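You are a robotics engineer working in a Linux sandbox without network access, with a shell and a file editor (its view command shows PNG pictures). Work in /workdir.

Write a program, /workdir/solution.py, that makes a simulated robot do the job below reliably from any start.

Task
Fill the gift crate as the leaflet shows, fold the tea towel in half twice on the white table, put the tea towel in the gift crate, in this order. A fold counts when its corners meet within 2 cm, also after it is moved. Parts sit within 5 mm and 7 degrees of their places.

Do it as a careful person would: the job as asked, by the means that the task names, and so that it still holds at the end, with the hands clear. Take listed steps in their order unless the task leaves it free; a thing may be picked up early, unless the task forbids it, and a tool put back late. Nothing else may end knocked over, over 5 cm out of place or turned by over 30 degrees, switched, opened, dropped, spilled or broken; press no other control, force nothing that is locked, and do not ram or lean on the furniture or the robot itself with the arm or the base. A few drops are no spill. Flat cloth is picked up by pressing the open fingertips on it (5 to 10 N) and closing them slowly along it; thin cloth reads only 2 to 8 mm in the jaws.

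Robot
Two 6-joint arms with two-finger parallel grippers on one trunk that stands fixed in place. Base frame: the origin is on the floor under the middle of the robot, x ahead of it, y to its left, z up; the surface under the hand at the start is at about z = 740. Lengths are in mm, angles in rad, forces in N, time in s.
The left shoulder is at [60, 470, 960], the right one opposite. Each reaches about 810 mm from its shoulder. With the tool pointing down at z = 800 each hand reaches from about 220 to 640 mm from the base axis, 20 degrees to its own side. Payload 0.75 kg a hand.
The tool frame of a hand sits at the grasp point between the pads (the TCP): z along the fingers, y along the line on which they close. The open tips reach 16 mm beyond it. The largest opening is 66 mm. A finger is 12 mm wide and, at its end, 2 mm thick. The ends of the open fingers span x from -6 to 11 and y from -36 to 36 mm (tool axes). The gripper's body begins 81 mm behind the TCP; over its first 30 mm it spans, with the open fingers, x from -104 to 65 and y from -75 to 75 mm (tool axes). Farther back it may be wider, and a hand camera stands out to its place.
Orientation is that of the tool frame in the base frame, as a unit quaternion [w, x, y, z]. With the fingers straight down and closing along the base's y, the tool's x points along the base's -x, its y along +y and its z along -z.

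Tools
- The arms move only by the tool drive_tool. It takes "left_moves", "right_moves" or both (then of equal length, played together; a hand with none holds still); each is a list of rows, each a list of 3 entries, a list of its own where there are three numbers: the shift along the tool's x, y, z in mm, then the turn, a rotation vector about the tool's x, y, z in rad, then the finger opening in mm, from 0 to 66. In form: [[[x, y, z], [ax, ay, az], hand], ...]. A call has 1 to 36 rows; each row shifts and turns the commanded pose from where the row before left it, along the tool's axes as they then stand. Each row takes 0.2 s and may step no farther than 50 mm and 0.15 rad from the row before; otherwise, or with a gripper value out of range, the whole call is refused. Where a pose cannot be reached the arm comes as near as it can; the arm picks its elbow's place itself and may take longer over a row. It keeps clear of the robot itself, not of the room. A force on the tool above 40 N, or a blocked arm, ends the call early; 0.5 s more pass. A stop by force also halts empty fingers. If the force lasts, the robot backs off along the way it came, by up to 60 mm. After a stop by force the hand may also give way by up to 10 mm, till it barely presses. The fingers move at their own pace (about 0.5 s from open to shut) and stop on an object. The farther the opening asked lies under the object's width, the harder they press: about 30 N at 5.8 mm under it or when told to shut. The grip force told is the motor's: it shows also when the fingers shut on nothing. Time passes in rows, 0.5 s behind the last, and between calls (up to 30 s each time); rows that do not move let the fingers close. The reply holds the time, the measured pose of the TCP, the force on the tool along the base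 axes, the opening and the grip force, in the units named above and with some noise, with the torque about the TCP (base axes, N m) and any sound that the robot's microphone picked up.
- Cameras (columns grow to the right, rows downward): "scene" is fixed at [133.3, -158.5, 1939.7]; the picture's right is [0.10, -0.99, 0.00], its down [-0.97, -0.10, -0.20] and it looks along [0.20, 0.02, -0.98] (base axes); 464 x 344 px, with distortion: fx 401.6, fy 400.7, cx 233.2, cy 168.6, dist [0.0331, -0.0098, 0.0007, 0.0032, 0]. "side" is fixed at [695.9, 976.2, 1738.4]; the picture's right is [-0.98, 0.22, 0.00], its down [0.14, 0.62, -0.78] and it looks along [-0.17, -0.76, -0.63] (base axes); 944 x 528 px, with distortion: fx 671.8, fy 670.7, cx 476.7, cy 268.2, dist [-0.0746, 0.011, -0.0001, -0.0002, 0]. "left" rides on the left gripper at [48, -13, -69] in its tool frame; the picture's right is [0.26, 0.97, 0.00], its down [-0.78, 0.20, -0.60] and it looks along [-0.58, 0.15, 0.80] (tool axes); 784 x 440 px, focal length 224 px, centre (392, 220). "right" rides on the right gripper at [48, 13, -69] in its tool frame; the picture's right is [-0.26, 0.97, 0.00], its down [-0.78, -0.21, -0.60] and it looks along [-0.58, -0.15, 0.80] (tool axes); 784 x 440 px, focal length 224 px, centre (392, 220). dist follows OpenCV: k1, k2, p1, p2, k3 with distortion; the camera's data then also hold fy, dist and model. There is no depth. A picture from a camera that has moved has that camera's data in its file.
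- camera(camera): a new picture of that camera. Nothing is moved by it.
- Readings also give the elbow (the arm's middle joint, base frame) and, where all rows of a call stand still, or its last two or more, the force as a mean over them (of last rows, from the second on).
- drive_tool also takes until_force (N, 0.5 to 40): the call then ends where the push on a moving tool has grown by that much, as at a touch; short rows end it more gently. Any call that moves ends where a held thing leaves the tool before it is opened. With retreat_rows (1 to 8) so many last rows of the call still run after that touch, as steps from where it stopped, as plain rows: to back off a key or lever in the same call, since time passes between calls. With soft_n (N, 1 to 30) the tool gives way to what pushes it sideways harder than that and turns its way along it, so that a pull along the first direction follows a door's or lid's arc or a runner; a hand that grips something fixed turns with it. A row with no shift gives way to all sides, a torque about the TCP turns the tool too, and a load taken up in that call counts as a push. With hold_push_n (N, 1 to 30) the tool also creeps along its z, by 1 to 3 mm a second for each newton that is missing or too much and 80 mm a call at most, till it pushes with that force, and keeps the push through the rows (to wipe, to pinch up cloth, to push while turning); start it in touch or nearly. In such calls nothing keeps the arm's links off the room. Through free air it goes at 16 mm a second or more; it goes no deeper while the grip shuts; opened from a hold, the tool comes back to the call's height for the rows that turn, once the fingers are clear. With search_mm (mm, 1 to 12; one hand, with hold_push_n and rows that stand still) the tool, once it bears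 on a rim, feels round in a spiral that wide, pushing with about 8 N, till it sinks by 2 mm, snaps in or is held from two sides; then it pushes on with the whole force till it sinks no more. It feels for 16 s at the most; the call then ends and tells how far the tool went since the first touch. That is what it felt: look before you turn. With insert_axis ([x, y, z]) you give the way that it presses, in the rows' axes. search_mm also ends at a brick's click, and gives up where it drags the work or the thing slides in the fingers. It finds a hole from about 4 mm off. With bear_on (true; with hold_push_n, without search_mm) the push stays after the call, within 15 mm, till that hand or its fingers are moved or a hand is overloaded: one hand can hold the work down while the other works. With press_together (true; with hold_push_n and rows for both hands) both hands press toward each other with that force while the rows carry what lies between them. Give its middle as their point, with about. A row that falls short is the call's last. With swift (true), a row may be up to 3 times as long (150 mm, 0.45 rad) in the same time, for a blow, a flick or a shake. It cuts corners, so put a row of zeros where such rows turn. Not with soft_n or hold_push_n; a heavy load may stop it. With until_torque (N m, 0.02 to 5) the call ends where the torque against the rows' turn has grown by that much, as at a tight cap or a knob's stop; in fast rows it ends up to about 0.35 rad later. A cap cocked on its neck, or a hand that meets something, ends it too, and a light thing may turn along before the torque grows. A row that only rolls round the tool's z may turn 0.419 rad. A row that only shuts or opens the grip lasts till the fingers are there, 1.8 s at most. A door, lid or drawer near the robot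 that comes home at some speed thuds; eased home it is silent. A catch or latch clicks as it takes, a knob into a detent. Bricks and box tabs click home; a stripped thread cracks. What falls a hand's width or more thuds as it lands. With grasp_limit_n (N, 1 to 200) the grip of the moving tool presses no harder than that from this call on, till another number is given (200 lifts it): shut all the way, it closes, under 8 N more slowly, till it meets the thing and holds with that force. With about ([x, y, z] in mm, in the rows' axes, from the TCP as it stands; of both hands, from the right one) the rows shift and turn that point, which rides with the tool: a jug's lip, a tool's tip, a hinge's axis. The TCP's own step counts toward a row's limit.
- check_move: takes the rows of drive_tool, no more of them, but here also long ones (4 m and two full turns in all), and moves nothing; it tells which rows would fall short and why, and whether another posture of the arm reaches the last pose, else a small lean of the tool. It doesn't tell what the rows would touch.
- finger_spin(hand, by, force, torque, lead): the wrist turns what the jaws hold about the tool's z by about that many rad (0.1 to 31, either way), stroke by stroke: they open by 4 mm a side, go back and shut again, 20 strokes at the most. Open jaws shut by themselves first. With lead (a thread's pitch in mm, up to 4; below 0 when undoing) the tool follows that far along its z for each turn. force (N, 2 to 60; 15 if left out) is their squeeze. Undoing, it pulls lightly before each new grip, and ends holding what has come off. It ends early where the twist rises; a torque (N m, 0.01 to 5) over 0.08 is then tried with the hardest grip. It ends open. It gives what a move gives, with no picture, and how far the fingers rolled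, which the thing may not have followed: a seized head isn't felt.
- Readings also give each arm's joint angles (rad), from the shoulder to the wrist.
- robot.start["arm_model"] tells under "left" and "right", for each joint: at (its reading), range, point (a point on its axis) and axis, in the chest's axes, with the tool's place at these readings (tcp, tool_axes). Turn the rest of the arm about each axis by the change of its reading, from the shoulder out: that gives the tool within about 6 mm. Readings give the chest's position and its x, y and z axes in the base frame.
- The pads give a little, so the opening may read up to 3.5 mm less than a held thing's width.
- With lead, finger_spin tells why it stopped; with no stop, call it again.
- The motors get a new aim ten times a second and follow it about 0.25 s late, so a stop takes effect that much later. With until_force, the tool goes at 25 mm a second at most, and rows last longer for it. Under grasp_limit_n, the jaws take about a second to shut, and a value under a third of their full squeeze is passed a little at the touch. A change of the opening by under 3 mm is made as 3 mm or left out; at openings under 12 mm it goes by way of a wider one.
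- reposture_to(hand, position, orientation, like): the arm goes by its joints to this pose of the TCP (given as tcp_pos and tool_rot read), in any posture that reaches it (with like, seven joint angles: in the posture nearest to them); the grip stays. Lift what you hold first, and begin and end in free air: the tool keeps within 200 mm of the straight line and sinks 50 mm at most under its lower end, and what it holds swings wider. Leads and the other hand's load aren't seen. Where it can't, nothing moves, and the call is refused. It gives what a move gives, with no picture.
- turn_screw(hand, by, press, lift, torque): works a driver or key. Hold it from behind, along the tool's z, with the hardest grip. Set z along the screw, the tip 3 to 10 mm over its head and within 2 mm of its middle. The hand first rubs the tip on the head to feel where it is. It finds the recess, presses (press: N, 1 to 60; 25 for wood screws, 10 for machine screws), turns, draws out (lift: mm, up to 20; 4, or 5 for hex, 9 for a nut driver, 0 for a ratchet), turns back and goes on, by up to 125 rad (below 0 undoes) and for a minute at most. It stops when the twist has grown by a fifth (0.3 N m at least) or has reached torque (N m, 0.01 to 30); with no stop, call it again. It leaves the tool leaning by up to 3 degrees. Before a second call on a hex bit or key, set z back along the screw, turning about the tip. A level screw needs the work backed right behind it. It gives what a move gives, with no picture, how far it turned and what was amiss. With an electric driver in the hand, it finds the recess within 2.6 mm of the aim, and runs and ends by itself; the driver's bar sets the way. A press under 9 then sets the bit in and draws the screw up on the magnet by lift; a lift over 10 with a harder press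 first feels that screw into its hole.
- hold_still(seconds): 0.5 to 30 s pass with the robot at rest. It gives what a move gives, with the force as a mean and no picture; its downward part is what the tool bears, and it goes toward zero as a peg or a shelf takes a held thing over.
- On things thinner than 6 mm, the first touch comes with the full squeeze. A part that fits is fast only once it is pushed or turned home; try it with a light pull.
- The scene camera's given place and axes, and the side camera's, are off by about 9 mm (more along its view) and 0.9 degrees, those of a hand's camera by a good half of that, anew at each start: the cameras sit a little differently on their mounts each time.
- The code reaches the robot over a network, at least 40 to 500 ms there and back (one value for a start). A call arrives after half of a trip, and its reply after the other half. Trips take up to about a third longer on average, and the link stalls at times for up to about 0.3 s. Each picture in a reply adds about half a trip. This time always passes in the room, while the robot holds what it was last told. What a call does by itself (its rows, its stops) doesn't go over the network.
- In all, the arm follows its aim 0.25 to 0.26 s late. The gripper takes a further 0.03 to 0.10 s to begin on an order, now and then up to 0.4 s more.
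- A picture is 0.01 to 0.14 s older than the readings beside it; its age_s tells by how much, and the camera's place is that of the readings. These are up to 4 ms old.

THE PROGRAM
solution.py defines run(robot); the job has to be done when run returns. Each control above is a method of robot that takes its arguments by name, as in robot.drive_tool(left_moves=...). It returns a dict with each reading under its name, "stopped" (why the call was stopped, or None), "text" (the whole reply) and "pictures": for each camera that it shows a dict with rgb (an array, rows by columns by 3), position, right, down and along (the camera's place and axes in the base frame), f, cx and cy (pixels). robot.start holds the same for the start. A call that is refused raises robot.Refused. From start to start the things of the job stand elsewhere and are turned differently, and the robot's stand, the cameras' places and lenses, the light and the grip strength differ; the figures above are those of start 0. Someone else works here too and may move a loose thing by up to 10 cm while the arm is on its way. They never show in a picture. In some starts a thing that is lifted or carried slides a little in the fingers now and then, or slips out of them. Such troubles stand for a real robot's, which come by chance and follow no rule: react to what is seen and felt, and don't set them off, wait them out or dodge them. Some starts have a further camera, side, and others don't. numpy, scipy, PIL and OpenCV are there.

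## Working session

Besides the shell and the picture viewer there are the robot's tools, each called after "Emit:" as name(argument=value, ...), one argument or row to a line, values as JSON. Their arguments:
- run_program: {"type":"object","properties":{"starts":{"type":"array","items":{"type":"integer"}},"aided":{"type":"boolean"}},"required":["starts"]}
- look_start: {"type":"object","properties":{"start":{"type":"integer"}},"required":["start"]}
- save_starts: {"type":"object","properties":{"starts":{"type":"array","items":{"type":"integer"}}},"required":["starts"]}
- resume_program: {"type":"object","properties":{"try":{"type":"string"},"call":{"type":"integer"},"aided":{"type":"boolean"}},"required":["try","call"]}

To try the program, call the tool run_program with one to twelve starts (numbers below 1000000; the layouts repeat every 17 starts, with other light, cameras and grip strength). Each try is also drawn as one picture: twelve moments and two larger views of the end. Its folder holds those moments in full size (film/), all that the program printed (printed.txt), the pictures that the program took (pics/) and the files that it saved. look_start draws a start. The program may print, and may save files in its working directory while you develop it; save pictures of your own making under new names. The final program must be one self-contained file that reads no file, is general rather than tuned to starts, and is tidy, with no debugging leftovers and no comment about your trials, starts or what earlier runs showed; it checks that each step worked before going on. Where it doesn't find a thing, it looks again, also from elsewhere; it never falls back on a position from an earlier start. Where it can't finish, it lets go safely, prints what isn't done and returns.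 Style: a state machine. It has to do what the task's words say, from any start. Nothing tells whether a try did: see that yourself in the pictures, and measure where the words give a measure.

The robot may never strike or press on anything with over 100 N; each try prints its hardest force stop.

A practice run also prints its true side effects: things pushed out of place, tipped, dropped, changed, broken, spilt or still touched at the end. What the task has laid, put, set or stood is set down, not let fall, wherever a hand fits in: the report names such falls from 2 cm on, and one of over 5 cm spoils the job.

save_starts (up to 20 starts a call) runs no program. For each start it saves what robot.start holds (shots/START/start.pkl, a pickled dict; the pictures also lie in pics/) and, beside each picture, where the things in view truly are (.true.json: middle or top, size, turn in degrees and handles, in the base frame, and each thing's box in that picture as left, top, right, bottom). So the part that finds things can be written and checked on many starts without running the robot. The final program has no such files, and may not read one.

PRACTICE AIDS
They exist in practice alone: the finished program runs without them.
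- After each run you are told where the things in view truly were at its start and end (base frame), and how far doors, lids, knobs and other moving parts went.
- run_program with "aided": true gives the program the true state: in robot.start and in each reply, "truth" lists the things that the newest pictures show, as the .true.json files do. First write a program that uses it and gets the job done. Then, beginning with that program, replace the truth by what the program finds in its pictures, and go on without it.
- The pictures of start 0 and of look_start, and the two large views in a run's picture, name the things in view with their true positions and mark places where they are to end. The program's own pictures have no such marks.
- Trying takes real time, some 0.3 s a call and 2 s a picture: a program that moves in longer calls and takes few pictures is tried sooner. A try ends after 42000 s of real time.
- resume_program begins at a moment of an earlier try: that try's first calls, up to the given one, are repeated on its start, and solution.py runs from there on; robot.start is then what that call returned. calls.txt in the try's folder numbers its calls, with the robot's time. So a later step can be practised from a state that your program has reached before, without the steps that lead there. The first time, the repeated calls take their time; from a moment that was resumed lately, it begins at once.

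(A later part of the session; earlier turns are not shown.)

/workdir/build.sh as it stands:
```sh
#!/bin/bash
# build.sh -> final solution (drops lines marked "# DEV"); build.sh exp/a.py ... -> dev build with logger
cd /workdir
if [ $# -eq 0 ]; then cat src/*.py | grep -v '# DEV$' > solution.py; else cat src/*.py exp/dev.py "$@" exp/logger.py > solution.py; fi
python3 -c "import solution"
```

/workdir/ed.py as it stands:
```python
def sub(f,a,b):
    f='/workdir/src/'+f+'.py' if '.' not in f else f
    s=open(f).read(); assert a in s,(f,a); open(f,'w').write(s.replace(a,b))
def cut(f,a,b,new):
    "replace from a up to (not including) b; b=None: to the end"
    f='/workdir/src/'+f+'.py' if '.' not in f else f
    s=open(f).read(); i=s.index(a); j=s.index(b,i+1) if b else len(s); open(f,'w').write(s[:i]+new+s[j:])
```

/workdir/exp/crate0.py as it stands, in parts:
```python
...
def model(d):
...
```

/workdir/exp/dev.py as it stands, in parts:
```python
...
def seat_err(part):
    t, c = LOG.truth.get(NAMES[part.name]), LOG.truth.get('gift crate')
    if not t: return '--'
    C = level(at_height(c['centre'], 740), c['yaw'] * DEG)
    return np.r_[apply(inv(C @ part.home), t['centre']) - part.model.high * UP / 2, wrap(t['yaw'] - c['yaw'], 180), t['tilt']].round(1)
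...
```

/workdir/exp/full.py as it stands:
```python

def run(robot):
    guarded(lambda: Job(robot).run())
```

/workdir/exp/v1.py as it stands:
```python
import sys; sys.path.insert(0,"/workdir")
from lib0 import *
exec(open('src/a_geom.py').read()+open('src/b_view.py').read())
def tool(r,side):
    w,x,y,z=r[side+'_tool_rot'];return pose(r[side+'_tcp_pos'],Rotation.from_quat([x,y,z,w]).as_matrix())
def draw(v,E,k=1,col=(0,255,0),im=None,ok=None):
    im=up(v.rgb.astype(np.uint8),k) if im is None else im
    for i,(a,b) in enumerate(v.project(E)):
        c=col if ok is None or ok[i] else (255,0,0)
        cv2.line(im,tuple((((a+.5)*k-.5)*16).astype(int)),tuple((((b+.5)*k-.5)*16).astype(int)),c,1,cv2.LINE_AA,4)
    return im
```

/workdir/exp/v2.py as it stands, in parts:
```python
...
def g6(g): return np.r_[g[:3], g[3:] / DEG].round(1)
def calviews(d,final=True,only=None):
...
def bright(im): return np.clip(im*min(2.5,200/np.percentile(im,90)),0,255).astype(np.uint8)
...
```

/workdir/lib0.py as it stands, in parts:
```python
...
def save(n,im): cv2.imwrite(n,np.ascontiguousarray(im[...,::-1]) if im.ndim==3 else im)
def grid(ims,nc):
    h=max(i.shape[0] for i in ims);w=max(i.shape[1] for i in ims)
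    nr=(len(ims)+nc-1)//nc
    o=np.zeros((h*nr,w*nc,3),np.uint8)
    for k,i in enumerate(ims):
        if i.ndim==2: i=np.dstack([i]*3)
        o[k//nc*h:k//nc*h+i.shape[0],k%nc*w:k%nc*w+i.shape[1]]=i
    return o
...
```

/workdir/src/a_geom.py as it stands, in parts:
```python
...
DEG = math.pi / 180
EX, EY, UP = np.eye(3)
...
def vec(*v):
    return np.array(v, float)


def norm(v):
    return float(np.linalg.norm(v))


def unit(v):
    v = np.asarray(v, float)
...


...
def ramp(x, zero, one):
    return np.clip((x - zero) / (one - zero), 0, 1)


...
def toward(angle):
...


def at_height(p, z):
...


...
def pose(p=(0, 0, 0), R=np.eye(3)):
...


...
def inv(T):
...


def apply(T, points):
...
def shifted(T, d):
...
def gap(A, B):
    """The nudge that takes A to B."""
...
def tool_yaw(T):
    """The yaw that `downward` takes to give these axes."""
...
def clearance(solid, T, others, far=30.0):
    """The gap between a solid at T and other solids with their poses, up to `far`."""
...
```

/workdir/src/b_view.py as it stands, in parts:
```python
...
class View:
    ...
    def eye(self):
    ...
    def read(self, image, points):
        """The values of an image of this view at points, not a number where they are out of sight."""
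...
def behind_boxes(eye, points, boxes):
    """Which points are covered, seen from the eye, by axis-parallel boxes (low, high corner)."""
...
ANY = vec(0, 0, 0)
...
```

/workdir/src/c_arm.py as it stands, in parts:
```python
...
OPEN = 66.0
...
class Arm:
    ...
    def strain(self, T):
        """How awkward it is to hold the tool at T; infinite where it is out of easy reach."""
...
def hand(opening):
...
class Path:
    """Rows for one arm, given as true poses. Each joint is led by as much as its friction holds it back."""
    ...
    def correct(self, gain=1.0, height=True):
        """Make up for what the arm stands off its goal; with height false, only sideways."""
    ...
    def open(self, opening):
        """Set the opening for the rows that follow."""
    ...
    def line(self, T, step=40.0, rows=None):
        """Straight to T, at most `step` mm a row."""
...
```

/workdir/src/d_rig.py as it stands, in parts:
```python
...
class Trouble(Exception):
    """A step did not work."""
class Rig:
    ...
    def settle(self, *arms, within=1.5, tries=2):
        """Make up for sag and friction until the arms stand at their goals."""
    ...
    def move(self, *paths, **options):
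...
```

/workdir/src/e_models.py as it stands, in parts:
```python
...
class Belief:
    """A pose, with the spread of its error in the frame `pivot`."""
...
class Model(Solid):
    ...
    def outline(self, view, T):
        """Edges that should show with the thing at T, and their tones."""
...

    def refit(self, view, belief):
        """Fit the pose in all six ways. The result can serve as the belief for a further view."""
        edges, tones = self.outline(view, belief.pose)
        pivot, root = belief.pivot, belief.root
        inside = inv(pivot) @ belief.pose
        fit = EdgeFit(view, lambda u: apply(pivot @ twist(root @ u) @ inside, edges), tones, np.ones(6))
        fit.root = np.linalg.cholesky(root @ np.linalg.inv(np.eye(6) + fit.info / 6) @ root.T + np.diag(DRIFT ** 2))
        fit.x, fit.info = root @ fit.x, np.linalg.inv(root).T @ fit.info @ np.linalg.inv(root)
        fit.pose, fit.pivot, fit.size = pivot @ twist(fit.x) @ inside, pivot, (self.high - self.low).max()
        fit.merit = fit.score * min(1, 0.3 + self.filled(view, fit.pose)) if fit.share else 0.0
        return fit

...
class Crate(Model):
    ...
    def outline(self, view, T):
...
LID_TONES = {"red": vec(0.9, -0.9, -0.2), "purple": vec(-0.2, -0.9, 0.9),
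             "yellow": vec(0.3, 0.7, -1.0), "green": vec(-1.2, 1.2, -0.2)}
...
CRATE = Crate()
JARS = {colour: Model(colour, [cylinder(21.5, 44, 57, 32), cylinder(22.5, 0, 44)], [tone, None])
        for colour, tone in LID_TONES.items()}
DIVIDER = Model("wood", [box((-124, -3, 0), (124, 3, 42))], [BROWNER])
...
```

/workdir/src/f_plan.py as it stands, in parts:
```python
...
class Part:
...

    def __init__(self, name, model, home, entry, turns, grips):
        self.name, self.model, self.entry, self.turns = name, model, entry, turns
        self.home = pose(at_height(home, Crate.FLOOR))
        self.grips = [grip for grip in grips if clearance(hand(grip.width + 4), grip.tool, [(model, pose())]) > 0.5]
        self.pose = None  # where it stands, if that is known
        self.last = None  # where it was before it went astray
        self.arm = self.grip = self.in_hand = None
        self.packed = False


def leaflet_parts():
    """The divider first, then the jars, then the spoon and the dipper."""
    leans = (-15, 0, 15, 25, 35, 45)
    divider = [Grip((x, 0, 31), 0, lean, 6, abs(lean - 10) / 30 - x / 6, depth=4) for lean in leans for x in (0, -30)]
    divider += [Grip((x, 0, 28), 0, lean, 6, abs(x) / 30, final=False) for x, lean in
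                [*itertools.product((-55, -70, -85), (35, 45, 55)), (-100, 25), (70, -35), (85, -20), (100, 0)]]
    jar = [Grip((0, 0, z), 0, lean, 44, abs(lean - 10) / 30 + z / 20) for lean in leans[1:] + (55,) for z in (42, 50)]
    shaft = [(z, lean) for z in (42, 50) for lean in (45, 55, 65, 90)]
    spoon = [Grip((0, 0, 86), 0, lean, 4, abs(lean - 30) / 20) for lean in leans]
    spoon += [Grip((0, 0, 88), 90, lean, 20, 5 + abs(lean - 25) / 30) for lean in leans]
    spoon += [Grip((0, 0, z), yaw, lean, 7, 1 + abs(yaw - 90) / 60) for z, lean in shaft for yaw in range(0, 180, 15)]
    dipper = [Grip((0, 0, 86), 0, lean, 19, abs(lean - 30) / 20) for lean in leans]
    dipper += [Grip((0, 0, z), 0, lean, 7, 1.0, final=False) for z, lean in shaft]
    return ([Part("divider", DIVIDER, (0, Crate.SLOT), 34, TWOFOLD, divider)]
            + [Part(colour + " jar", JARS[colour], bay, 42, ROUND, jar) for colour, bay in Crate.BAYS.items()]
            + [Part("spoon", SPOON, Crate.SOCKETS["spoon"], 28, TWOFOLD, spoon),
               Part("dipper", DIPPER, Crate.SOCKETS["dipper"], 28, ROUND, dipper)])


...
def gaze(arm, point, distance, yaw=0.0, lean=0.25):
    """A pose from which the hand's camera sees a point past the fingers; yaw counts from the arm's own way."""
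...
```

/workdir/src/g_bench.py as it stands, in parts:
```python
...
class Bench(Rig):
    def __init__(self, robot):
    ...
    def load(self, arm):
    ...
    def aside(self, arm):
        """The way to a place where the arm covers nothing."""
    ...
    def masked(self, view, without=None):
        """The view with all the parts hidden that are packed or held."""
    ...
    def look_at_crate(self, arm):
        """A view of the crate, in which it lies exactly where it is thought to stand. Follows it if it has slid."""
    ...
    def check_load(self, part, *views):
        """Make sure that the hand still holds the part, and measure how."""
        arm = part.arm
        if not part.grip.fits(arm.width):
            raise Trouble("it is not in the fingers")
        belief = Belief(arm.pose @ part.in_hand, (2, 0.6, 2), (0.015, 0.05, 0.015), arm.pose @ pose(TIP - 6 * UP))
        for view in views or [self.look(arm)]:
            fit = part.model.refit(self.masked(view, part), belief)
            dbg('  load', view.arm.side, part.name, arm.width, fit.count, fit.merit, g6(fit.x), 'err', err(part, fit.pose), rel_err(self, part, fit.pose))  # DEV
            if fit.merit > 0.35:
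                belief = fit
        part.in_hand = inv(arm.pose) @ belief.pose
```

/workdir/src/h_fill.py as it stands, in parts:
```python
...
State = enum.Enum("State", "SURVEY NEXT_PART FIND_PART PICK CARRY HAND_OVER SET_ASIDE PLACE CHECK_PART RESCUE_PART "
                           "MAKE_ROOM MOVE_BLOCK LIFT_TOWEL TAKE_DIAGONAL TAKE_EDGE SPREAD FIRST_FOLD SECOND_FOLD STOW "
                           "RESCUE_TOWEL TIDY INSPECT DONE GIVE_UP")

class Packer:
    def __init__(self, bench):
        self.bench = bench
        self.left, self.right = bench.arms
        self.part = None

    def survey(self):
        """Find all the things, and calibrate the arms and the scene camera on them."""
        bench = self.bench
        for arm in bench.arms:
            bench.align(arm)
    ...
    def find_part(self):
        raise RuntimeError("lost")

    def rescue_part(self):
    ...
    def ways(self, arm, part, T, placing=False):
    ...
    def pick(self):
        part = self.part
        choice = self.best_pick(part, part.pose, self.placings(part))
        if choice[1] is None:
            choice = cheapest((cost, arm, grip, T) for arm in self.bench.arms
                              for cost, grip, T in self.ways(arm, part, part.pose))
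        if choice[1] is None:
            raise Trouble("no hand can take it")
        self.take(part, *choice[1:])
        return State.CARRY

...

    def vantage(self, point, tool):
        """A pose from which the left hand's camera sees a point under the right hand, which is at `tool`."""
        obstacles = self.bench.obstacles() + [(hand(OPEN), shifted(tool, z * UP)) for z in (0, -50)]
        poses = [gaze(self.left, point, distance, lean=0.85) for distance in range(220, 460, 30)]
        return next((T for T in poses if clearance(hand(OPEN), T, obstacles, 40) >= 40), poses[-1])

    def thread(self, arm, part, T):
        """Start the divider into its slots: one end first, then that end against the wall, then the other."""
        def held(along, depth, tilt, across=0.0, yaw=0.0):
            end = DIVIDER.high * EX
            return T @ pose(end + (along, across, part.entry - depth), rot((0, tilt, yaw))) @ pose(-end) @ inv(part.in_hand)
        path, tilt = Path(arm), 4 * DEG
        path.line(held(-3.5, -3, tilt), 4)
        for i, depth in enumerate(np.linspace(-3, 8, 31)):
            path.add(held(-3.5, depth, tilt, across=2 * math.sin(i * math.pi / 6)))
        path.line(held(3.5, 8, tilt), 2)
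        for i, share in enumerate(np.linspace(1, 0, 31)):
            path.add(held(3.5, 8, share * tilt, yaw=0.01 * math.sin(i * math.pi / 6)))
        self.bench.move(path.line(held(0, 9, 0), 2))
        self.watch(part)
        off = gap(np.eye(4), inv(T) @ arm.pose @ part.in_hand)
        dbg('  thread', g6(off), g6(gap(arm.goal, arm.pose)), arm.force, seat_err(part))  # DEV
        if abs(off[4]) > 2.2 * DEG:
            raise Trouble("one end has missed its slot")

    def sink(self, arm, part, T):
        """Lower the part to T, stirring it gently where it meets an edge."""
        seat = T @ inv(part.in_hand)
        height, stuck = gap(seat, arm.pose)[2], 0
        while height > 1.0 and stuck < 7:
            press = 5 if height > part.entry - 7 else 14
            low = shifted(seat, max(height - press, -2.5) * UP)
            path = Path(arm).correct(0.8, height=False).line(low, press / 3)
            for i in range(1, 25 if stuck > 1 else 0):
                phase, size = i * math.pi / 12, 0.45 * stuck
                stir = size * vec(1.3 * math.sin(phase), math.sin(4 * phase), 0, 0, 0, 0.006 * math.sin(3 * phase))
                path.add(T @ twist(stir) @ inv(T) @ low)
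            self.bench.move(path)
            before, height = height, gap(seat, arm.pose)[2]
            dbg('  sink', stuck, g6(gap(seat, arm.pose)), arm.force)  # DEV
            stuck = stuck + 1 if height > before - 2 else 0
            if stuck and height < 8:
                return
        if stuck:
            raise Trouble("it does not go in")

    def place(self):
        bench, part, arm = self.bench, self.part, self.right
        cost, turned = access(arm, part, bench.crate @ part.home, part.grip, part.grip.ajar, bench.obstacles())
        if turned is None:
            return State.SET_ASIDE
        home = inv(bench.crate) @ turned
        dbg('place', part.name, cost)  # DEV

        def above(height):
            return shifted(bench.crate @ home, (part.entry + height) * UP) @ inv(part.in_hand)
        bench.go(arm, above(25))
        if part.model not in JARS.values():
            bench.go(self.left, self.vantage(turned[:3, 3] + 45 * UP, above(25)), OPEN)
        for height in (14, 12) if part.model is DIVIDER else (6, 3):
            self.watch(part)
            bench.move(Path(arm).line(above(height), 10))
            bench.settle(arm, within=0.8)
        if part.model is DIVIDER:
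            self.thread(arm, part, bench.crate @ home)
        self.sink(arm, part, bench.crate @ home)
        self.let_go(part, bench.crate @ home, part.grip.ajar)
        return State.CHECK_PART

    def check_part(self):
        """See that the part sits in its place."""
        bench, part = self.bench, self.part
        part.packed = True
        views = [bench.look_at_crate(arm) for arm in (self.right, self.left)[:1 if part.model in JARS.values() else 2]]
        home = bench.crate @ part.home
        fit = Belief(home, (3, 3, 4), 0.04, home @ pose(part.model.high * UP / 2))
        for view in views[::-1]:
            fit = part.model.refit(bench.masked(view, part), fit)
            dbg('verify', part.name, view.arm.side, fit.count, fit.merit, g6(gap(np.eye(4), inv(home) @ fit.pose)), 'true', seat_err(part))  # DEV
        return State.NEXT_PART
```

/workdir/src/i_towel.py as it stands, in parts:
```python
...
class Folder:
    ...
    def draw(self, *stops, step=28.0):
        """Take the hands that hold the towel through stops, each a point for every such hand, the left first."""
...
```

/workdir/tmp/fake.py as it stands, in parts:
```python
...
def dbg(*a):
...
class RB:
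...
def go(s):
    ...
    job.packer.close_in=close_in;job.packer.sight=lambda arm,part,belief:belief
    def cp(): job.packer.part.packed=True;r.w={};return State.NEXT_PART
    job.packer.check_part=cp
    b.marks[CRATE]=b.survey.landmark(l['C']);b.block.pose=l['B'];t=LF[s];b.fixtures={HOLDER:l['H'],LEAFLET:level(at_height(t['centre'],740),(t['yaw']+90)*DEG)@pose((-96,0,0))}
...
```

```bash
cd /workdir && cat > tmp/e.py <<'E'
import sys;sys.path.insert(0,'/workdir')
from ed import *
cut('h_fill','    def vantage(','    def thread(','''    def vantage(self, point, tool):
        """A pose from which the left hand's camera sees a point under the right hand at `tool`, best from its side."""
        obstacles = self.bench.obstacles() + [(hand(OPEN), shifted(tool, z * UP)) for z in (0, -50)]

        def cost(T):
            sight = at_height(point - (T @ self.left.seat)[:3, 3], 0)
            return (20 * ramp(clearance(hand(OPEN), T, obstacles, 40), 40, 20) + self.left.strain(T) / 2 + norm(sight) / 100
                    + 3 * abs(unit(sight) @ toward(tool_yaw(tool))))
        return min((gaze(self.left, point, distance, yaw, 0.85) for distance in range(220, 460, 40)
                    for yaw in (0, -0.4, 0.4, -0.8, 0.8)), key=cost)

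''')
cut('h_fill','    def sink(','    def place(','''    def sink(self, arm, part, T):
        """Lower the part to T. Where it meets an edge, lift it off and try next to that place."""
        for radius, angle in HOPS:
            seat = shifted(T, radius * toward(tool_yaw(arm.goal) + angle * DEG)) @ inv(part.in_hand)
            height, stalls = gap(seat, arm.pose)[2], 0
            if radius:
                self.bench.move(Path(arm).line(shifted(arm.goal, (arm.pose - arm.goal)[2, 3] * UP + 4 * UP), 4)
                                .line(shifted(seat, (height + 4) * UP), 3))
                self.bench.settle(arm, within=0.8, tries=1)
            while height > 1.0 and stalls < 2:
                press = 5 if height > part.entry - 7 else 14
                path = Path(arm).correct(0 if stalls else 0.8, height=False)
                self.bench.move(path.line(shifted(seat, max(height - press, -2.5) * UP), press / 3))
                before, height = height, gap(seat, arm.pose)[2]
                dbg('  sink', radius, angle, g6(gap(seat, arm.pose)), arm.force)  # DEV
                stalls = stalls + 1 if height > before - 2 else 0
            if height < 8:
                return
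        raise Trouble("it does not go in")

''')
sub('h_fill','''

class Packer:''','''HOPS = [(0, 0), (2.7, 0), (2.7, 180), (2.7, 65), (2.7, -115), (2.7, -65), (2.7, 115), (5, 0), (5, 180)]  # mm, degrees


class Packer:''')
cut('h_fill','    def check_part(',None,'''    def seated(self, part, views, slack):
        """Whether the part sits in its place in these views, give or take `slack` mm."""
        bench = self.bench
        home = bench.crate @ part.home
        middle = pose(part.model.high * UP / 2)
        fit, merits = Belief(home, (3, 3, 4), part.wobble, home @ middle), []
        for view in views:
            fit = part.model.refit(bench.masked(view, part), fit, bench.crate)
            merits += [fit.merit] * fit.count
            dbg('verify', part.name, view.arm.side, fit.count, fit.merit, g6(gap(np.eye(4), inv(home @ middle) @ fit.pose @ middle)), 'true', seat_err(part))  # DEV
        off = gap(np.eye(4), inv(home @ middle) @ fit.pose @ middle)
        part.last = fit.pose
        return (len(merits) > 14 and np.mean(merits) > 0.45 and norm(off[:2]) < slack and abs(off[2]) < 5
                and norm(off[3:5]) < 6 * DEG)

    def check_part(self):
        """See that the part sits in its place; in doubt, look again from above."""
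        bench, part, arm = self.bench, self.part, self.right
        jar = part.model in JARS.values()
        slack = min(3.3 + part.retries, 5) if jar else 6
        part.packed = True
        if self.seated(part, [bench.look_at_crate(arm) for arm in bench.arms[jar:]], slack):
            return State.NEXT_PART
        bench.move(bench.aside(self.left))
        views = []
        for yaw, lean in ((-0.7, 0.4), (0.7, 0.4), (0, 0.1)):
            bench.go(arm, gaze(arm, (bench.crate @ part.home)[:3, 3], 230 + part.model.high[2], yaw, lean), OPEN)
            views.append(bench.look_at_crate(arm))
            if len(views) > 1 and self.seated(part, views[-2:], slack):
                return State.NEXT_PART
        part.packed, part.pose, part.retries = False, None, part.retries + 1
        raise Trouble("it does not sit in its place")
''')
sub('h_fill','''        raise RuntimeError("lost")
''','''        part = self.part
        if part.retries == 0: raise RuntimeError("lost")
        part.pose = part.last
        return State.PICK
''')
sub('f_plan','''    def __init__(self, name, model, home, entry, turns, grips):
        self.name, self.model, self.entry, self.turns = name, model, entry, turns
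''','''    def __init__(self, name, model, home, entry, turns, grips, wobble=0.012):
        self.name, self.model, self.entry, self.turns = name, model, entry, turns
        self.wobble = wobble  # how far it may lean in its place
''')
sub('f_plan','''        self.packed = False
''','''        self.packed, self.retries = False, 0
''')
sub('f_plan','TWOFOLD, spoon)','TWOFOLD, spoon, 0.04)');sub('f_plan','ROUND, dipper)','ROUND, dipper, 0.04)')
sub('e_models','''    def refit(self, view, belief):
        """Fit the pose in all six ways. The result can serve as the belief for a further view."""
        edges, tones = self.outline(view, belief.pose)
''','''    def refit(self, view, belief, crate=None):
        """Fit the pose in all six ways. The result can serve as the belief for a further view."""
        edges, tones = self.outline(view, belief.pose)
        if crate is not None:
            seen = ~behind_boxes(apply(inv(crate), view.eye), apply(inv(crate) @ belief.pose, edges.mean(1)), CRATE.boxes)
            edges, tones = edges[seen], tones[seen]
''')
E
python3 tmp/e.py; ./build.sh exp/full.py; python3 tmp/fake.py 1 8 15 2>&1 | grep -v trail; cat > tmp/t.py <<'E'
exec(open('exp/v2.py').read())
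for run,n in (('011_start19',97),('011_start20',71),('011_start25',69),('011_start30',70)):
    V=calviews(run,False,(n-1,n));cp=pickle.load(open(f'runs/{run}/cp.pkl','rb'))[n];C=cp['crate'];home=C@pose((0,68,6));m=pose((0,0,21))
    fit=Belief(home,(3,3,4),.012,home@m)
    for k in (n,n-1):
        fit=DIVIDER.refit(V[k],fit,C);print(run,V[k].cam,fit.count,round(fit.merit,2),g6(gap(np.eye(4),inv(home@m)@fit.pose@m)))
E
python3 tmp/t.py
```

```text
   site [310. 100. 740.] 40.024992192379 51.0
1 DONE sim 442 cpu 23
   site [280.  40. 740.] 57.0 51.0
8 DONE sim 445 cpu 21
   HIT PLACE -2 red jar
   HIT PLACE -5 red jar
   HIT PLACE -5 red jar
   HIT PLACE -5 red jar
   HIT PLACE -4 red jar
   set aside [526.  52. 740.]
   site [280. 190. 740.] 67.0820393249937 0.0
   block to [598. 280. 740.]
15 DONE sim 494 cpu 26
011_start19 left 41 0.61 [-1.1 -1.5 -5.6  0.1  0.  -0.1]
011_start19 right 68 0.54 [  1.7   4.2 -11.7   0.2   0.2   0. ]
011_start20 left 46 0.81 [-2.1  0.7 -1.1  0.6  0.4  0.5]
011_start20 right 68 0.66 [-0.8 -1.9 -0.2 -0.4  0.1 -0.1]
011_start25 left 54 0.58 [-1.4 -0.6 -4.5  0.3 -0.2 -0.2]
011_start25 right 60 0.43 [-0.1  2.9 -6.6  1.3 -0.1 -0.1]
011_start30 left 65 0.55 [-1.3 -1.  -4.8  0.3 -0.3 -0.2]
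011_start30 right 62 0.41 [ 0.3  2.4 -7.3  0.5 -0.2 -0.2]
```

```bash
cd /workdir && cat > tmp/t.py <<'E'
exec(open('exp/v2.py').read())
ims=[]
for run,n in (('011_start19',97),('011_start30',70)):
    V=calviews(run,False,(n-1,n));cp=pickle.load(open(f'runs/{run}/cp.pkl','rb'))[n];C=cp['crate'];home=C@pose((0,68,6));m=pose((0,0,21))
    for k in (n,n-1):
        v=V[k];E,_=DIVIDER.outline(v,home);E=E[::2];im=draw(v,apply(home,E),1,im=bright(v.rgb));ims.append(im[:300])
save('tmp/a.png',grid(ims,2))
E
python3 tmp/t.py;  python3 tmp/fake.py -v 15 2>&1 | grep -B3 -A3 ' hit' | head -30 | cut -c1-150
```

```text
      off [ 0.  0.  0.  0.  0. -0.]
     sink 0 0 [ 0. -0. 40. -0.  0.  0.] [0.  0.4 0.7]
     sink 0 0 [ 0.  0. 35. -0.  0.  0.] [0.  0.4 0.7]
     hit right 1 3 0 [376. -86. 824.] [10]
     hit right 2 3 -2 [376. -86. 819.] [10]
   HIT PLACE -2 red jar
     sink 0 0 [ 0. -0. 21. -0.  0.  0.] [0.  0.4 0.7]
     hit right 0 4 -4 [376. -86. 816.] [10]
     hit right 1 4 -5 [376. -86. 812.] [10]
     hit right 2 4 -5 [376. -86. 809.] [10]
     hit right 3 4 -5 [376. -86. 805.] [10]
   HIT PLACE -5 red jar
     sink 0 0 [-0. -0.  7. -0.  0.  0.] [0.  0.4 0.7]
     hit right 0 3 -5 [376. -86. 802.] [10]
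     hit right 1 3 -5 [376. -86. 799.] [10]
     hit right 2 3 -5 [376. -86. 796.] [10]
   HIT PLACE -5 red jar
     sink 0 0 [ 0.   0.  -2.5  0.  -0.   0. ] [0.  0.4 0.7]
     hit right 0 1 -5 [376. -86. 796.] [10]
   HIT PLACE -5 red jar
     hit right 0 5 -4 [376. -86. 804.] [10]
     hit right 1 5 -4 [376. -86. 812.] [10]
     hit right 2 5 -2 [376. -86. 821.] [10]
   HIT PLACE -4 red jar
   == CHECK_PART
   == NEXT_PART
```

View /workdir/tmp/a.png

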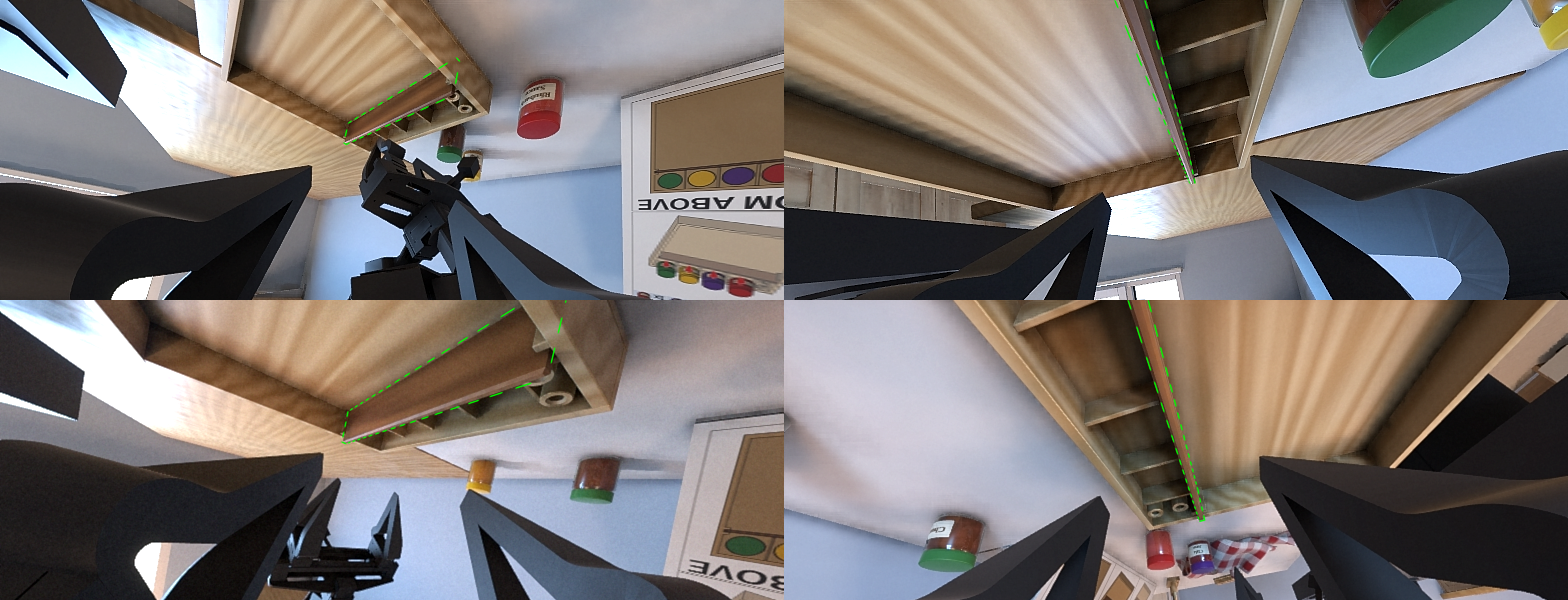

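```bash
cd /workdir && cat > tmp/t.py <<'E'
exec(open('exp/v2.py').read())
D=[]
for run,n in (('011_start19',97),('011_start20',71),('011_start25',69),('011_start30',70)):
    V=calviews(run,False,(n-1,n));cp=pickle.load(open(f'runs/{run}/cp.pkl','rb'))[n];D.append((run,n,V,cp['crate']))
for tone in (ANY,vec(1.6,-2.4,0.5),vec(1.8,-1.9,-0.2)):
  DIVIDER.tones=[tone];print(tone)
  for run,n,V,C in D:
    home=C@pose((0,68,6));m=pose((0,0,21))
    fit=Belief(home,(3,3,4),.012,home@m);s=''
    for k in (n,n-1):
        fit=DIVIDER.refit(V[k],fit,C);s+=' %d %.2f %s'%(fit.count,round(fit.merit,2),g6(gap(np.eye(4),inv(home@m)@fit.pose@m)))
    print(s)
E
python3 tmp/t.py
```

```text
[0. 0. 0.]
 41 0.88 [-0.   0.9 -0.7  0.6 -0.2 -0.4] 72 0.91 [-0.   0.9 -0.7 -0.1 -0.1 -0. ]
 46 0.80 [-0.7  0.3  0.5  0.1  0.1  0.2] 63 0.82 [-0.3 -0.2  0.6  0.1 -0.2 -0.2]
 54 0.79 [ 1.   2.1 -1.2  0.6 -0.6 -0.4] 68 0.83 [-0.4 -0.5  0.6  0.2 -0.5 -0.2]
 66 0.78 [-2.2  2.2 -1.8  0.8 -0.1 -0.2] 65 0.84 [-2.5  0.5 -1.1  0.2 -0.2 -0.1]
[ 1.6 -2.4  0.5]
 41 0.52 [-1.  -1.7 -5.3  0.   0.1 -0. ] 69 0.42 [ 0.3  1.1 -7.1  0.7  0.4  0.7]
 46 0.77 [-2.3  1.5 -0.7  0.5  0.4  0.5] 64 0.78 [-0.8 -1.1  0.1  0.6  0.1  0. ]
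 54 0.40 [ 0.4  2.8 -4.2  0.6  0.6 -1.1] 66 0.55 [-1.2 -0.5 -2.2  0.2  0.9 -0.1]
 65 0.78 [  0.5  12.4 -13.6   1.7  -0.8  -0.6] 55 0.53 [-6.7  1.8 -4.9  1.7 -0.3 -0.2]
[ 1.8 -1.9 -0.2]
 41 0.53 [-1.1 -1.4 -5.7  0.1  0.1 -0. ] 68 0.45 [-0.3 -0.3 -7.8 -0.9  0.5  0.4]
 46 0.75 [-2.4  1.8 -0.7  0.6  0.3  0.5] 64 0.83 [-0.8 -1.   0.1  0.7  0.  -0. ]
 54 0.39 [ 1.   3.1 -4.4  0.6  0.6 -1.1] 66 0.69 [-0.9 -0.5 -2.1  0.2  0.9 -0.1]
 65 0.51 [ 0.5 -2.3 -4.1  0.  -0.1  0. ] 62 0.65 [ 1.8  0.9 -6.5  1.5  0.1  0.1]
```

```bash
cd /workdir && cat > tmp/e.py <<'E'
import sys;sys.path.insert(0,'/workdir')
from ed import *
sub('e_models','''        """Fit the pose in all six ways. The result can serve as the belief for a further view."""
''','''        """Fit the pose in all six ways. The result can serve as the belief for a further view.

        At the `crate`, its walls hide some edges, and what lies behind the others may be light or dark.
        """
''')
sub('e_models','edges, tones = edges[seen], tones[seen]','edges, tones = edges[seen], tones[seen] if self.colour in LID_TONES else ANY')
sub('g_bench','fit = part.model.refit(self.masked(view, part), belief)','fit = part.model.refit(self.masked(view, part), belief, self.crate if views else None)')
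sub('h_fill','''        if self.seated(part, [bench.look_at_crate(arm) for arm in bench.arms[jar:]], slack):
            return State.NEXT_PART
        bench.move(bench.aside(self.left))
''','''        views = [bench.look_at_crate(arm) for arm in bench.arms[jar:]]
        if not jar:
            bench.move(bench.aside(self.left))
        if self.seated(part, views, slack):
            return State.NEXT_PART
''')
cut('h_fill','        bench = self.bench\n        views = [bench.look_at_crate(arm) for arm in (self.right','\n    def vantage','''        bench = self.bench
        bench.check_load(part, *map(bench.look_at_crate, bench.arms[part.model in JARS.values():]))
''')
E
python3 tmp/e.py; sed -n '/def watch/,/def vantage/p' src/h_fill.py; ./build.sh exp/full.py; python3 tmp/fake.py 7 15 12 2>&1 | grep -v trail
```

```text
    def watch(self, part):
        """Measure the held part against the crate; a thin one from the side as well."""
        bench = self.bench
        bench.check_load(part, *map(bench.look_at_crate, bench.arms[part.model in JARS.values():]))

    def vantage(self, point, tool):
   site [310. 130. 740.] 51.0 0.0
   block to [466. 352. 740.]
7 DONE sim 460 cpu 19
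   HIT PLACE -2 red jar
   HIT PLACE -5 red jar
   HIT PLACE -5 red jar
   HIT PLACE -5 red jar
   HIT PLACE -4 red jar
   set aside [526.  52. 740.]
   site [280. 190. 740.] 67.0820393249937 0.0
   block to [598. 280. 740.]
15 DONE sim 494 cpu 22
   site [280.  60. 740.] 30.0 54.0
12 DONE sim 447 cpu 21
```

```bash
cd /workdir && python3 - <<'E'
from ed import *
sub('tmp/fake.py','''    def cp(): job.packer.part.packed=True;r.w={};return State.NEXT_PART
    job.packer.check_part=cp''','''    def cp(*a): r.w={};return True
    job.packer.seated=cp''')
E
python3 tmp/fake.py 15 2>&1 | grep -v trail; ./build.sh exp/full.py
```

```text
   set aside [526.  52. 740.]
   site [280. 190. 740.] 67.0820393249937 0.0
   block to [598. 280. 740.]
15 DONE sim 506 cpu 18
```

Emit:
run_program(
  starts=[35,38,40,41,43,44,46,51],
  aided=true,
)

```text
start 35: the program ran to its end; ended at 212 s after 147 calls; force stops 0; side effects: none; picture: runs/018_start35/film.png
truly, at the start (base frame, mm): gift crate middle [430.0, -234.0, 760.0], turned -93.0 degrees; crate divider middle [412.0, 342.0, 767.0], turned 147.0 degrees; rhubarb sauce jar middle [650.0, -194.0, 768.0], turned 50.0 degrees; chia jam jar middle [554.0, 76.0, 768.0], turned -130.0 degrees; maple syrup jar middle [668.0, -302.0, 768.0], turned 9.0 degrees; chutney jar middle [508.0, -41.0, 768.0], turned -11.0 degrees; jam spoon middle [599.0, 355.0, 804.0], turned -104.0 degrees; syrup dipper middle [585.0, 300.0, 800.0], turned -104.0 degrees; tea towel middle [451.0, 190.0, 760.0], its own corners [[560.0, 199.0, 741.0], [486.0, 246.0, 741.0], [322.0, 133.0, 741.0], [404.0, 228.0, 762.0]], 18% lying open; white table top [580.0, 50.0, 740.0], turned 90.0 degrees; gift crate top [400.0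, -232.0, 746.0], turned 87.0 degrees; slotted block middle [412.0, 342.0, 749.0], turned -123.0 degrees
truly, at the end (base frame, mm): gift crate middle [432.0, -228.0, 760.0], turned -92.0 degrees; crate divider middle [501.0, -231.0, 767.0], turned -92.0 degrees; rhubarb sauce jar middle [533.0, -163.0, 774.0], turned 18.0 degrees; chia jam jar middle [533.0, -221.0, 774.0], turned -89.0 degrees; maple syrup jar middle [666.0, -303.0, 768.0], turned 5.0 degrees; chutney jar middle [508.0, -41.0, 768.0], turned -11.0 degrees; jam spoon middle [599.0, 355.0, 804.0], turned -104.0 degrees; syrup dipper middle [585.0, 300.0, 800.0], turned -104.0 degrees; tea towel middle [451.0, 190.0, 760.0], its own corners [[560.0, 199.0, 741.0], [486.0, 246.0, 741.0], [322.0, 133.0, 741.0], [404.0, 228.0, 762.0]], 18% lying open; white table top [580.0, 50.0, 740.0], turned 90.0 degrees; gift crate top [402.0, -227.0, 746.0], turned 88.0 degrees
began 19:58:30
RuntimeError('lost')
ended 20:12:00 real 811 cpu 14 sim 211.7

start 38: the program ran to its end; ended at 188 s after 138 calls; force stops 0; side effects: gift jar1 is still touched; picture: runs/018_start38/film.png
truly, at the start (base frame, mm): gift crate middle [423.0, -270.0, 760.0], turned 93.0 degrees; crate divider middle [379.0, 354.0, 767.0], turned -173.0 degrees; rhubarb sauce jar middle [657.0, -268.0, 768.0], turned 170.0 degrees; chia jam jar middle [476.0, 32.0, 768.0], turned 152.0 degrees; maple syrup jar middle [675.0, -358.0, 768.0], turned -171.0 degrees; chutney jar middle [425.0, -54.0, 768.0], turned -148.0 degrees; jam spoon middle [593.0, 372.0, 804.0], turned -85.0 degrees; syrup dipper middle [598.0, 316.0, 800.0], turned -85.0 degrees; tea towel middle [384.0, 94.0, 760.0], its own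 corners [[495.0, 97.0, 741.0], [427.0, 143.0, 741.0], [238.0, 52.0, 741.0], [362.0, 95.0, 777.0]], 20% lying open; white table top [530.0, 0.0, 740.0], turned 90.0 degrees; gift crate top [453.0, -268.0, 746.0], turned -87.0 degrees; slotted block middle [379.0, 354.0, 749.0], turned -83.0 degrees
truly, at the end (base frame, mm): gift crate middle [424.0, -270.0, 760.0], turned 93.0 degrees; crate divider middle [355.0, -275.0, 767.0], turned 93.0 degrees; rhubarb sauce jar middle [330.0, -345.0, 774.0], turned -22.0 degrees; chia jam jar middle [323.0, -289.0, 838.0], turned 94.0 degrees; maple syrup jar middle [675.0, -358.0, 768.0], turned -171.0 degrees; chutney jar middle [425.0, -54.0, 768.0], turned -148.0 degrees; jam spoon middle [593.0, 372.0, 804.0], turned -85.0 degrees; syrup dipper middle [598.0, 316.0, 800.0], turned -85.0 degrees; tea towel middle [384.0, 94.0, 760.0], its own corners [[495.0, 97.0, 741.0], [427.0, 143.0, 741.0], [238.0, 52.0, 741.0], [362.0, 95.0, 777.0]], 20% lying open; white table top [530.0, 0.0, 740.0], turned 90.0 degrees; gift crate top [454.0, -269.0, 746.0], turned -87.0 degrees
began 19:58:32
ended 20:10:52 real 740 cpu 17 sim 186.3

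start 40: the program ran to its end; ended at 238 s after 173 calls; force stops 0; side effects: gift divider is still touched; picture: runs/018_start40/film.png
truly, at the start (base frame, mm): gift crate middle [618.0, -385.0, 760.0], turned -56.0 degrees; crate divider middle [406.0, 348.0, 767.0], turned 161.0 degrees; rhubarb sauce jar middle [390.0, -142.0, 768.0], turned -9.0 degrees; chia jam jar middle [606.0, 75.0, 768.0], turned -43.0 degrees; maple syrup jar middle [626.0, -142.0, 768.0], turned -131.0 degrees; chutney jar middle [513.0, -124.0, 768.0], turned 68.0 degrees; jam spoon middle [646.0, 442.0, 804.0], turned -105.0 degrees; syrup dipper middle [632.0, 388.0, 800.0], turned -105.0 degrees; tea towel middle [456.0, 157.0, 759.0], its own corners [[571.0, 124.0, 741.0], [517.0, 190.0, 741.0], [313.0, 144.0, 741.0], [440.0, 207.0, 782.0]], 19% lying open; white table top [580.0, 50.0, 740.0], turned 90.0 degrees; gift crate top [592.0, -402.0, 746.0], turned 124.0 degrees; slotted block middle [406.0, 348.0, 749.0], turned -109.0 degrees
truly, at the end (base frame, mm): gift crate middle [612.0, -369.0, 760.0], turned -52.0 degrees; crate divider middle [657.0, -318.0, 802.0], turned 129.0 degrees; rhubarb sauce jar middle [390.0, -142.0, 768.0], turned -9.0 degrees; chia jam jar middle [606.0, 75.0, 768.0], turned -43.0 degrees; maple syrup jar middle [626.0, -142.0, 768.0], turned -131.0 degrees; chutney jar middle [513.0, -124.0, 768.0], turned 68.0 degrees; jam spoon middle [646.0, 442.0, 804.0], turned -105.0 degrees; syrup dipper middle [632.0, 388.0, 800.0], turned -105.0 degrees; tea towel middle [456.0, 157.0, 759.0], its own corners [[571.0, 124.0, 741.0], [517.0, 190.0, 741.0], [313.0, 144.0, 741.0], [440.0, 207.0, 782.0]], 19% lying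 open; white table top [580.0, 50.0, 740.0], turned 90.0 degrees; gift crate top [588.0, -388.0, 746.0], turned 128.0 degrees; gift crate leaflet middle [786.0, 121.0, 873.0], turned -90.0 degrees
began 19:58:32
ended 20:16:13 real 1061 cpu 14 sim 235.9

start 41: the program ran to its end; ended at 50 s after 42 calls; force stops 0; side effects: none; picture: runs/018_start41/film.png
truly, at the start (base frame, mm): gift crate middle [444.0, -220.0, 760.0], turned -6.0 degrees; crate divider middle [461.0, 216.0, 767.0], turned -171.0 degrees; rhubarb sauce jar middle [719.0, -279.0, 768.0], turned 163.0 degrees; chia jam jar middle [432.0, -439.0, 768.0], turned 117.0 degrees; maple syrup jar middle [667.0, -420.0, 768.0], turned 120.0 degrees; chutney jar middle [631.0, -338.0, 768.0], turned -93.0 degrees; jam spoon middle [619.0, 353.0, 804.0], turned -76.0 degrees; syrup dipper middle [633.0, 298.0, 800.0], turned -76.0 degrees; tea towel middle [434.0, 32.0, 760.0], its own corners [[557.0, 34.0, 741.0], [475.0, 75.0, 741.0], [309.0, -28.0, 741.0], [418.0, 63.0, 786.0]], 19% lying open; white table top [580.0, -50.0, 740.0], turned 90.0 degrees; gift crate top [440.0, -250.0, 746.0], turned 174.0 degrees; slotted block middle [461.0, 216.0, 749.0], turned -81.0 degrees
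truly, at the end (base frame, mm): gift crate middle [444.0, -220.0, 760.0], turned -6.0 degrees; crate divider middle [457.0, 217.0, 767.0], turned -171.0 degrees; rhubarb sauce jar middle [719.0, -279.0, 768.0], turned 163.0 degrees; chia jam jar middle [432.0, -439.0, 768.0], turned 117.0 degrees; maple syrup jar middle [667.0, -420.0, 768.0], turned 120.0 degrees; chutney jar middle [631.0, -338.0, 768.0], turned -93.0 degrees; jam spoon middle [619.0, 353.0, 804.0], turned -76.0 degrees; syrup dipper middle [633.0, 298.0, 800.0], turned -76.0 degrees; tea towel middle [434.0, 32.0, 760.0], its own corners [[557.0, 34.0, 741.0], [475.0, 75.0, 741.0], [309.0, -28.0, 741.0], [418.0, 63.0, 786.0]], 19% lying open; white table top [580.0, -50.0, 740.0], turned 90.0 degrees; gift crate top [440.0, -250.0, 746.0], turned 174.0 degrees; slotted block middle [461.0, 217.0, 749.0], turned -81.0 degrees; spoon holder middle [626.0, 326.0, 760.0], turned -76.0 degrees; gift crate leaflet middle [709.0, -4.0, 873.0], turned -90.0 degrees
began 19:59:20
RuntimeError('lost')
ended 20:02:00 real 160 cpu 9 sim 50.1

start 43: the program ran to its end; ended at 575 s after 429 calls; force stops 0; side effects: none; picture: runs/018_start43/film.png
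truly, at the start (base frame, mm): gift crate middle [429.0, -356.0, 760.0], turned 98.0 degrees; crate divider middle [433.0, 318.0, 767.0], turned 156.0 degrees; rhubarb sauce jar middle [498.0, -66.0, 768.0], turned 117.0 degrees; chia jam jar middle [475.0, 9.0, 768.0], turned 92.0 degrees; maple syrup jar middle [684.0, -236.0, 768.0], turned -93.0 degrees; chutney jar middle [348.0, -92.0, 768.0], turned 125.0 degrees; jam spoon middle [580.0, 388.0, 804.0], turned -90.0 degrees; syrup dipper middle [580.0, 332.0, 800.0], turned -90.0 degrees; tea towel middle [370.0, 48.0, 760.0], its own corners [[502.0, 65.0, 741.0], [396.0, 92.0, 741.0], [247.0, -15.0, 741.0], [314.0, 88.0, 755.0]], 20% lying open; white table top [530.0, 0.0, 740.0], turned 90.0 degrees; gift crate top [459.0, -352.0, 746.0], turned -82.0 degrees; slotted block middle [433.0, 318.0, 749.0], turned -114.0 degrees; gift crate leaflet middle [724.0, 133.0, 873.0], turned -92.0 degrees
truly, at the end (base frame, mm): gift crate middle [429.0, -354.0, 760.0], turned 98.0 degrees; crate divider middle [362.0, -363.0, 767.0], turned -82.0 degrees; rhubarb sauce jar middle [342.0, -436.0, 774.0], turned -86.0 degrees; chia jam jar middle [334.0, -381.0, 774.0], turned 10.0 degrees; maple syrup jar middle [325.0, -326.0, 774.0], turned -130.0 degrees; chutney jar middle [321.0, -272.0, 774.0], turned -93.0 degrees; jam spoon middle [359.0, -473.0, 798.0], turned 98.0 degrees; syrup dipper middle [329.0, -478.0, 795.0], turned -142.0 degrees; tea towel middle [374.0, 12.0, 748.0], its own corners [[389.0, -111.0, 745.0], [491.0, 142.0, 742.0], [472.0, 126.0, 745.0], [388.0, -106.0, 741.0]], 38% lying open; white table top [530.0, 0.0, 740.0], turned 90.0 degrees; gift crate top [459.0, -350.0, 746.0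], turned -82.0 degrees
truly, parts that move: door lever turns from 0 (shut) to 40 (open) degrees: -0 at the start, -0 to -0 on the way, -0 at the end; light switch rocker turns from -7 (shut) to 7 (open) degrees: 7 at the start, 7 to 7 on the way, 7 at the end
began 19:59:17
ended 21:00:13 real 3656 cpu 43 sim 574.4

start 44: the program ran to its end; ended at 270 s after 207 calls; force stops 0; side effects: none; picture: runs/018_start44/film.png
truly, at the start (base frame, mm): gift crate middle [416.0, -375.0, 760.0], turned 85.0 degrees; crate divider middle [442.0, 295.0, 767.0], turned -146.0 degrees; rhubarb sauce jar middle [467.0, -155.0, 768.0], turned -81.0 degrees; chia jam jar middle [671.0, -228.0, 768.0], turned 155.0 degrees; maple syrup jar middle [675.0, -331.0, 768.0], turned 62.0 degrees; chutney jar middle [493.0, -22.0, 768.0], turned -121.0 degrees; jam spoon middle [612.0, 395.0, 804.0], turned -112.0 degrees; syrup dipper middle [591.0, 343.0, 800.0], turned -112.0 degrees; tea towel middle [434.0, 98.0, 760.0], its own corners [[554.0, 112.0, 741.0], [461.0, 144.0, 741.0], [309.0, 22.0, 741.0], [399.0, 148.0, 776.0]], 20% lying open; white table top [530.0, 0.0, 740.0], turned 90.0 degrees; gift crate top [446.0, -377.0, 746.0], turned -95.0 degrees; slotted block middle [442.0, 295.0, 749.0], turned -56.0 degrees; gift crate leaflet middle [731.0, 71.0, 873.0], turned -86.0 degrees
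truly, at the end (base frame, mm): gift crate middle [417.0, -372.0, 760.0], turned 85.0 degrees; crate divider middle [349.0, -365.0, 767.0], turned -95.0 degrees; rhubarb sauce jar middle [313.0, -432.0, 774.0], turned -146.0 degrees; chia jam jar middle [314.0, -376.0, 774.0], turned 119.0 degrees; maple syrup jar middle [320.0, -322.0, 774.0], turned 12.0 degrees; chutney jar middle [325.0, -268.0, 774.0], turned 159.0 degrees; jam spoon middle [612.0, 395.0, 804.0], turned -112.0 degrees; syrup dipper middle [591.0, 343.0, 800.0], turned -112.0 degrees; tea towel middle [434.0, 98.0, 760.0], its own corners [[554.0, 112.0, 741.0], [461.0, 144.0, 741.0], [309.0, 22.0, 741.0], [399.0, 148.0, 776.0]], 20% lying open; white table top [530.0, 0.0, 740.0], turned 90.0 degrees; gift crate top [447.0, -375.0, 746.0], turned -95.0 degrees; spoon holder middle [602.0, 369.0, 760.0], turned -112.0 degrees; slotted block middle [441.0, 295.0, 749.0], turned -57.0 degrees; gift crate leaflet middle [731.0, 71.0, 873.0], turned -86.0 degrees; door lever middle [872.0, 612.0, 1021.0], turned to -0.0 degrees (shut 0.0, open 40.0)
truly, parts that move: door lever turns from 0 (shut) to 40 (open) degrees: -0 at the start, -0 to -0 on the way, -0 at the end
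began 19:58:30
RuntimeError('lost')
ended 20:16:39 real 1089 cpu 24 sim 269.6

start 46: the program ran to its end; ended at 144 s after 116 calls; force stops 0; side effects: gift jar0 is still touched; picture: runs/018_start46/film.png
truly, at the start (base frame, mm): gift crate middle [420.0, -261.0, 760.0], turned 86.0 degrees; crate divider middle [370.0, 301.0, 767.0], turned 155.0 degrees; rhubarb sauce jar middle [669.0, -303.0, 768.0], turned -103.0 degrees; chia jam jar middle [493.0, -14.0, 768.0], turned 96.0 degrees; maple syrup jar middle [608.0, -375.0, 768.0], turned -175.0 degrees; chutney jar middle [667.0, -202.0, 768.0], turned -43.0 degrees; jam spoon middle [547.0, 313.0, 804.0], turned -110.0 degrees; syrup dipper middle [528.0, 260.0, 800.0], turned -110.0 degrees; tea towel middle [434.0, 88.0, 760.0], its own corners [[555.0, 75.0, 741.0], [473.0, 128.0, 741.0], [287.0, 64.0, 741.0], [419.0, 140.0, 773.0]], 19% lying open; white table top [530.0, 0.0, 740.0], turned 90.0 degrees; gift crate top [450.0, -263.0, 746.0], turned -94.0 degrees; slotted block middle [370.0, 301.0, 749.0], turned -115.0 degrees
truly, at the end (base frame, mm): gift crate middle [420.0, -261.0, 760.0], turned 86.0 degrees; crate divider middle [351.0, -255.0, 767.0], turned -94.0 degrees; rhubarb sauce jar middle [312.0, -322.0, 841.0], turned -138.0 degrees; chia jam jar middle [493.0, -14.0, 768.0], turned 96.0 degrees; maple syrup jar middle [608.0, -375.0, 768.0], turned -175.0 degrees; chutney jar middle [667.0, -202.0, 768.0], turned -43.0 degrees; jam spoon middle [547.0, 313.0, 804.0], turned -110.0 degrees; syrup dipper middle [528.0, 260.0, 800.0], turned -110.0 degrees; tea towel middle [434.0, 88.0, 760.0], its own corners [[555.0, 75.0, 741.0], [473.0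, 128.0, 741.0], [287.0, 64.0, 741.0], [419.0, 140.0, 773.0]], 19% lying open; white table top [530.0, 0.0, 740.0], turned 90.0 degrees; gift crate top [450.0, -263.0, 746.0], turned -94.0 degrees
began 19:58:31
ended 20:08:15 real 584 cpu 14 sim 142.8

start 51: the program ran to its end; ended at 486 s after 378 calls; force stops 0; side effects: tea towel is still touched; picture: runs/018_start51/film.png
truly, at the start (base frame, mm): gift crate middle [435.0, -477.0, 760.0], turned 89.0 degrees; crate divider middle [405.0, 265.0, 767.0], turned -156.0 degrees; rhubarb sauce jar middle [480.0, -222.0, 768.0], turned 139.0 degrees; chia jam jar middle [489.0, -75.0, 768.0], turned 174.0 degrees; maple syrup jar middle [676.0, -356.0, 768.0], turned -68.0 degrees; chutney jar middle [568.0, -186.0, 768.0], turned 53.0 degrees; jam spoon middle [516.0, 164.0, 804.0], turned -68.0 degrees; syrup dipper middle [537.0, 112.0, 800.0], turned -68.0 degrees; tea towel middle [377.0, 31.0, 761.0], its own corners [[489.0, 39.0, 741.0], [388.0, 41.0, 741.0], [265.0, -34.0, 741.0], [336.0, 56.0, 791.0]], 18% lying open; white table top [530.0, -100.0, 740.0], turned 90.0 degrees; gift crate top [465.0, -477.0, 746.0], turned -91.0 degrees; slotted block middle [405.0, 265.0, 749.0], turned -66.0 degrees
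truly, at the end (base frame, mm): gift crate middle [431.0, -476.0, 760.0], turned 90.0 degrees; crate divider middle [363.0, -477.0, 767.0], turned 90.0 degrees; rhubarb sauce jar middle [331.0, -544.0, 774.0], turned 110.0 degrees; chia jam jar middle [331.0, -490.0, 774.0], turned -9.0 degrees; maple syrup jar middle [334.0, -436.0, 774.0], turned -36.0 degrees; chutney jar middle [332.0, -381.0, 774.0], turned -22.0 degrees; jam spoon middle [344.0, -584.0, 798.0], turned 90.0 degrees; syrup dipper middle [313.0, -584.0, 795.0], turned 115.0 degrees; tea towel middle [330.0, -40.0, 752.0], its own corners [[286.0, -236.0, 828.0], [485.0, -194.0, 741.0], [372.0, 199.0, 741.0], [291.0, 124.0, 742.0]], 61% lying open; white table top [530.0, -100.0, 740.0], turned 90.0 degrees; gift crate top [461.0, -476.0, 746.0], turned -90.0 degrees; spoon holder middle [530.0, 136.0, 760.0], turned -64.0 degrees; gift crate leaflet middle [739.0, -25.0, 873.0], turned -90.0 degrees; slotted block middle [405.0, 266.0, 749.0], turned -65.0 degrees
truly, parts that move: door lever turns from 0 (shut) to 40 (open) degrees: -0 at the start, -0 to -0 on the way, -0 at the end
began 19:58:31
ended 20:50:11 real 3101 cpu 42 sim 485.0
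```

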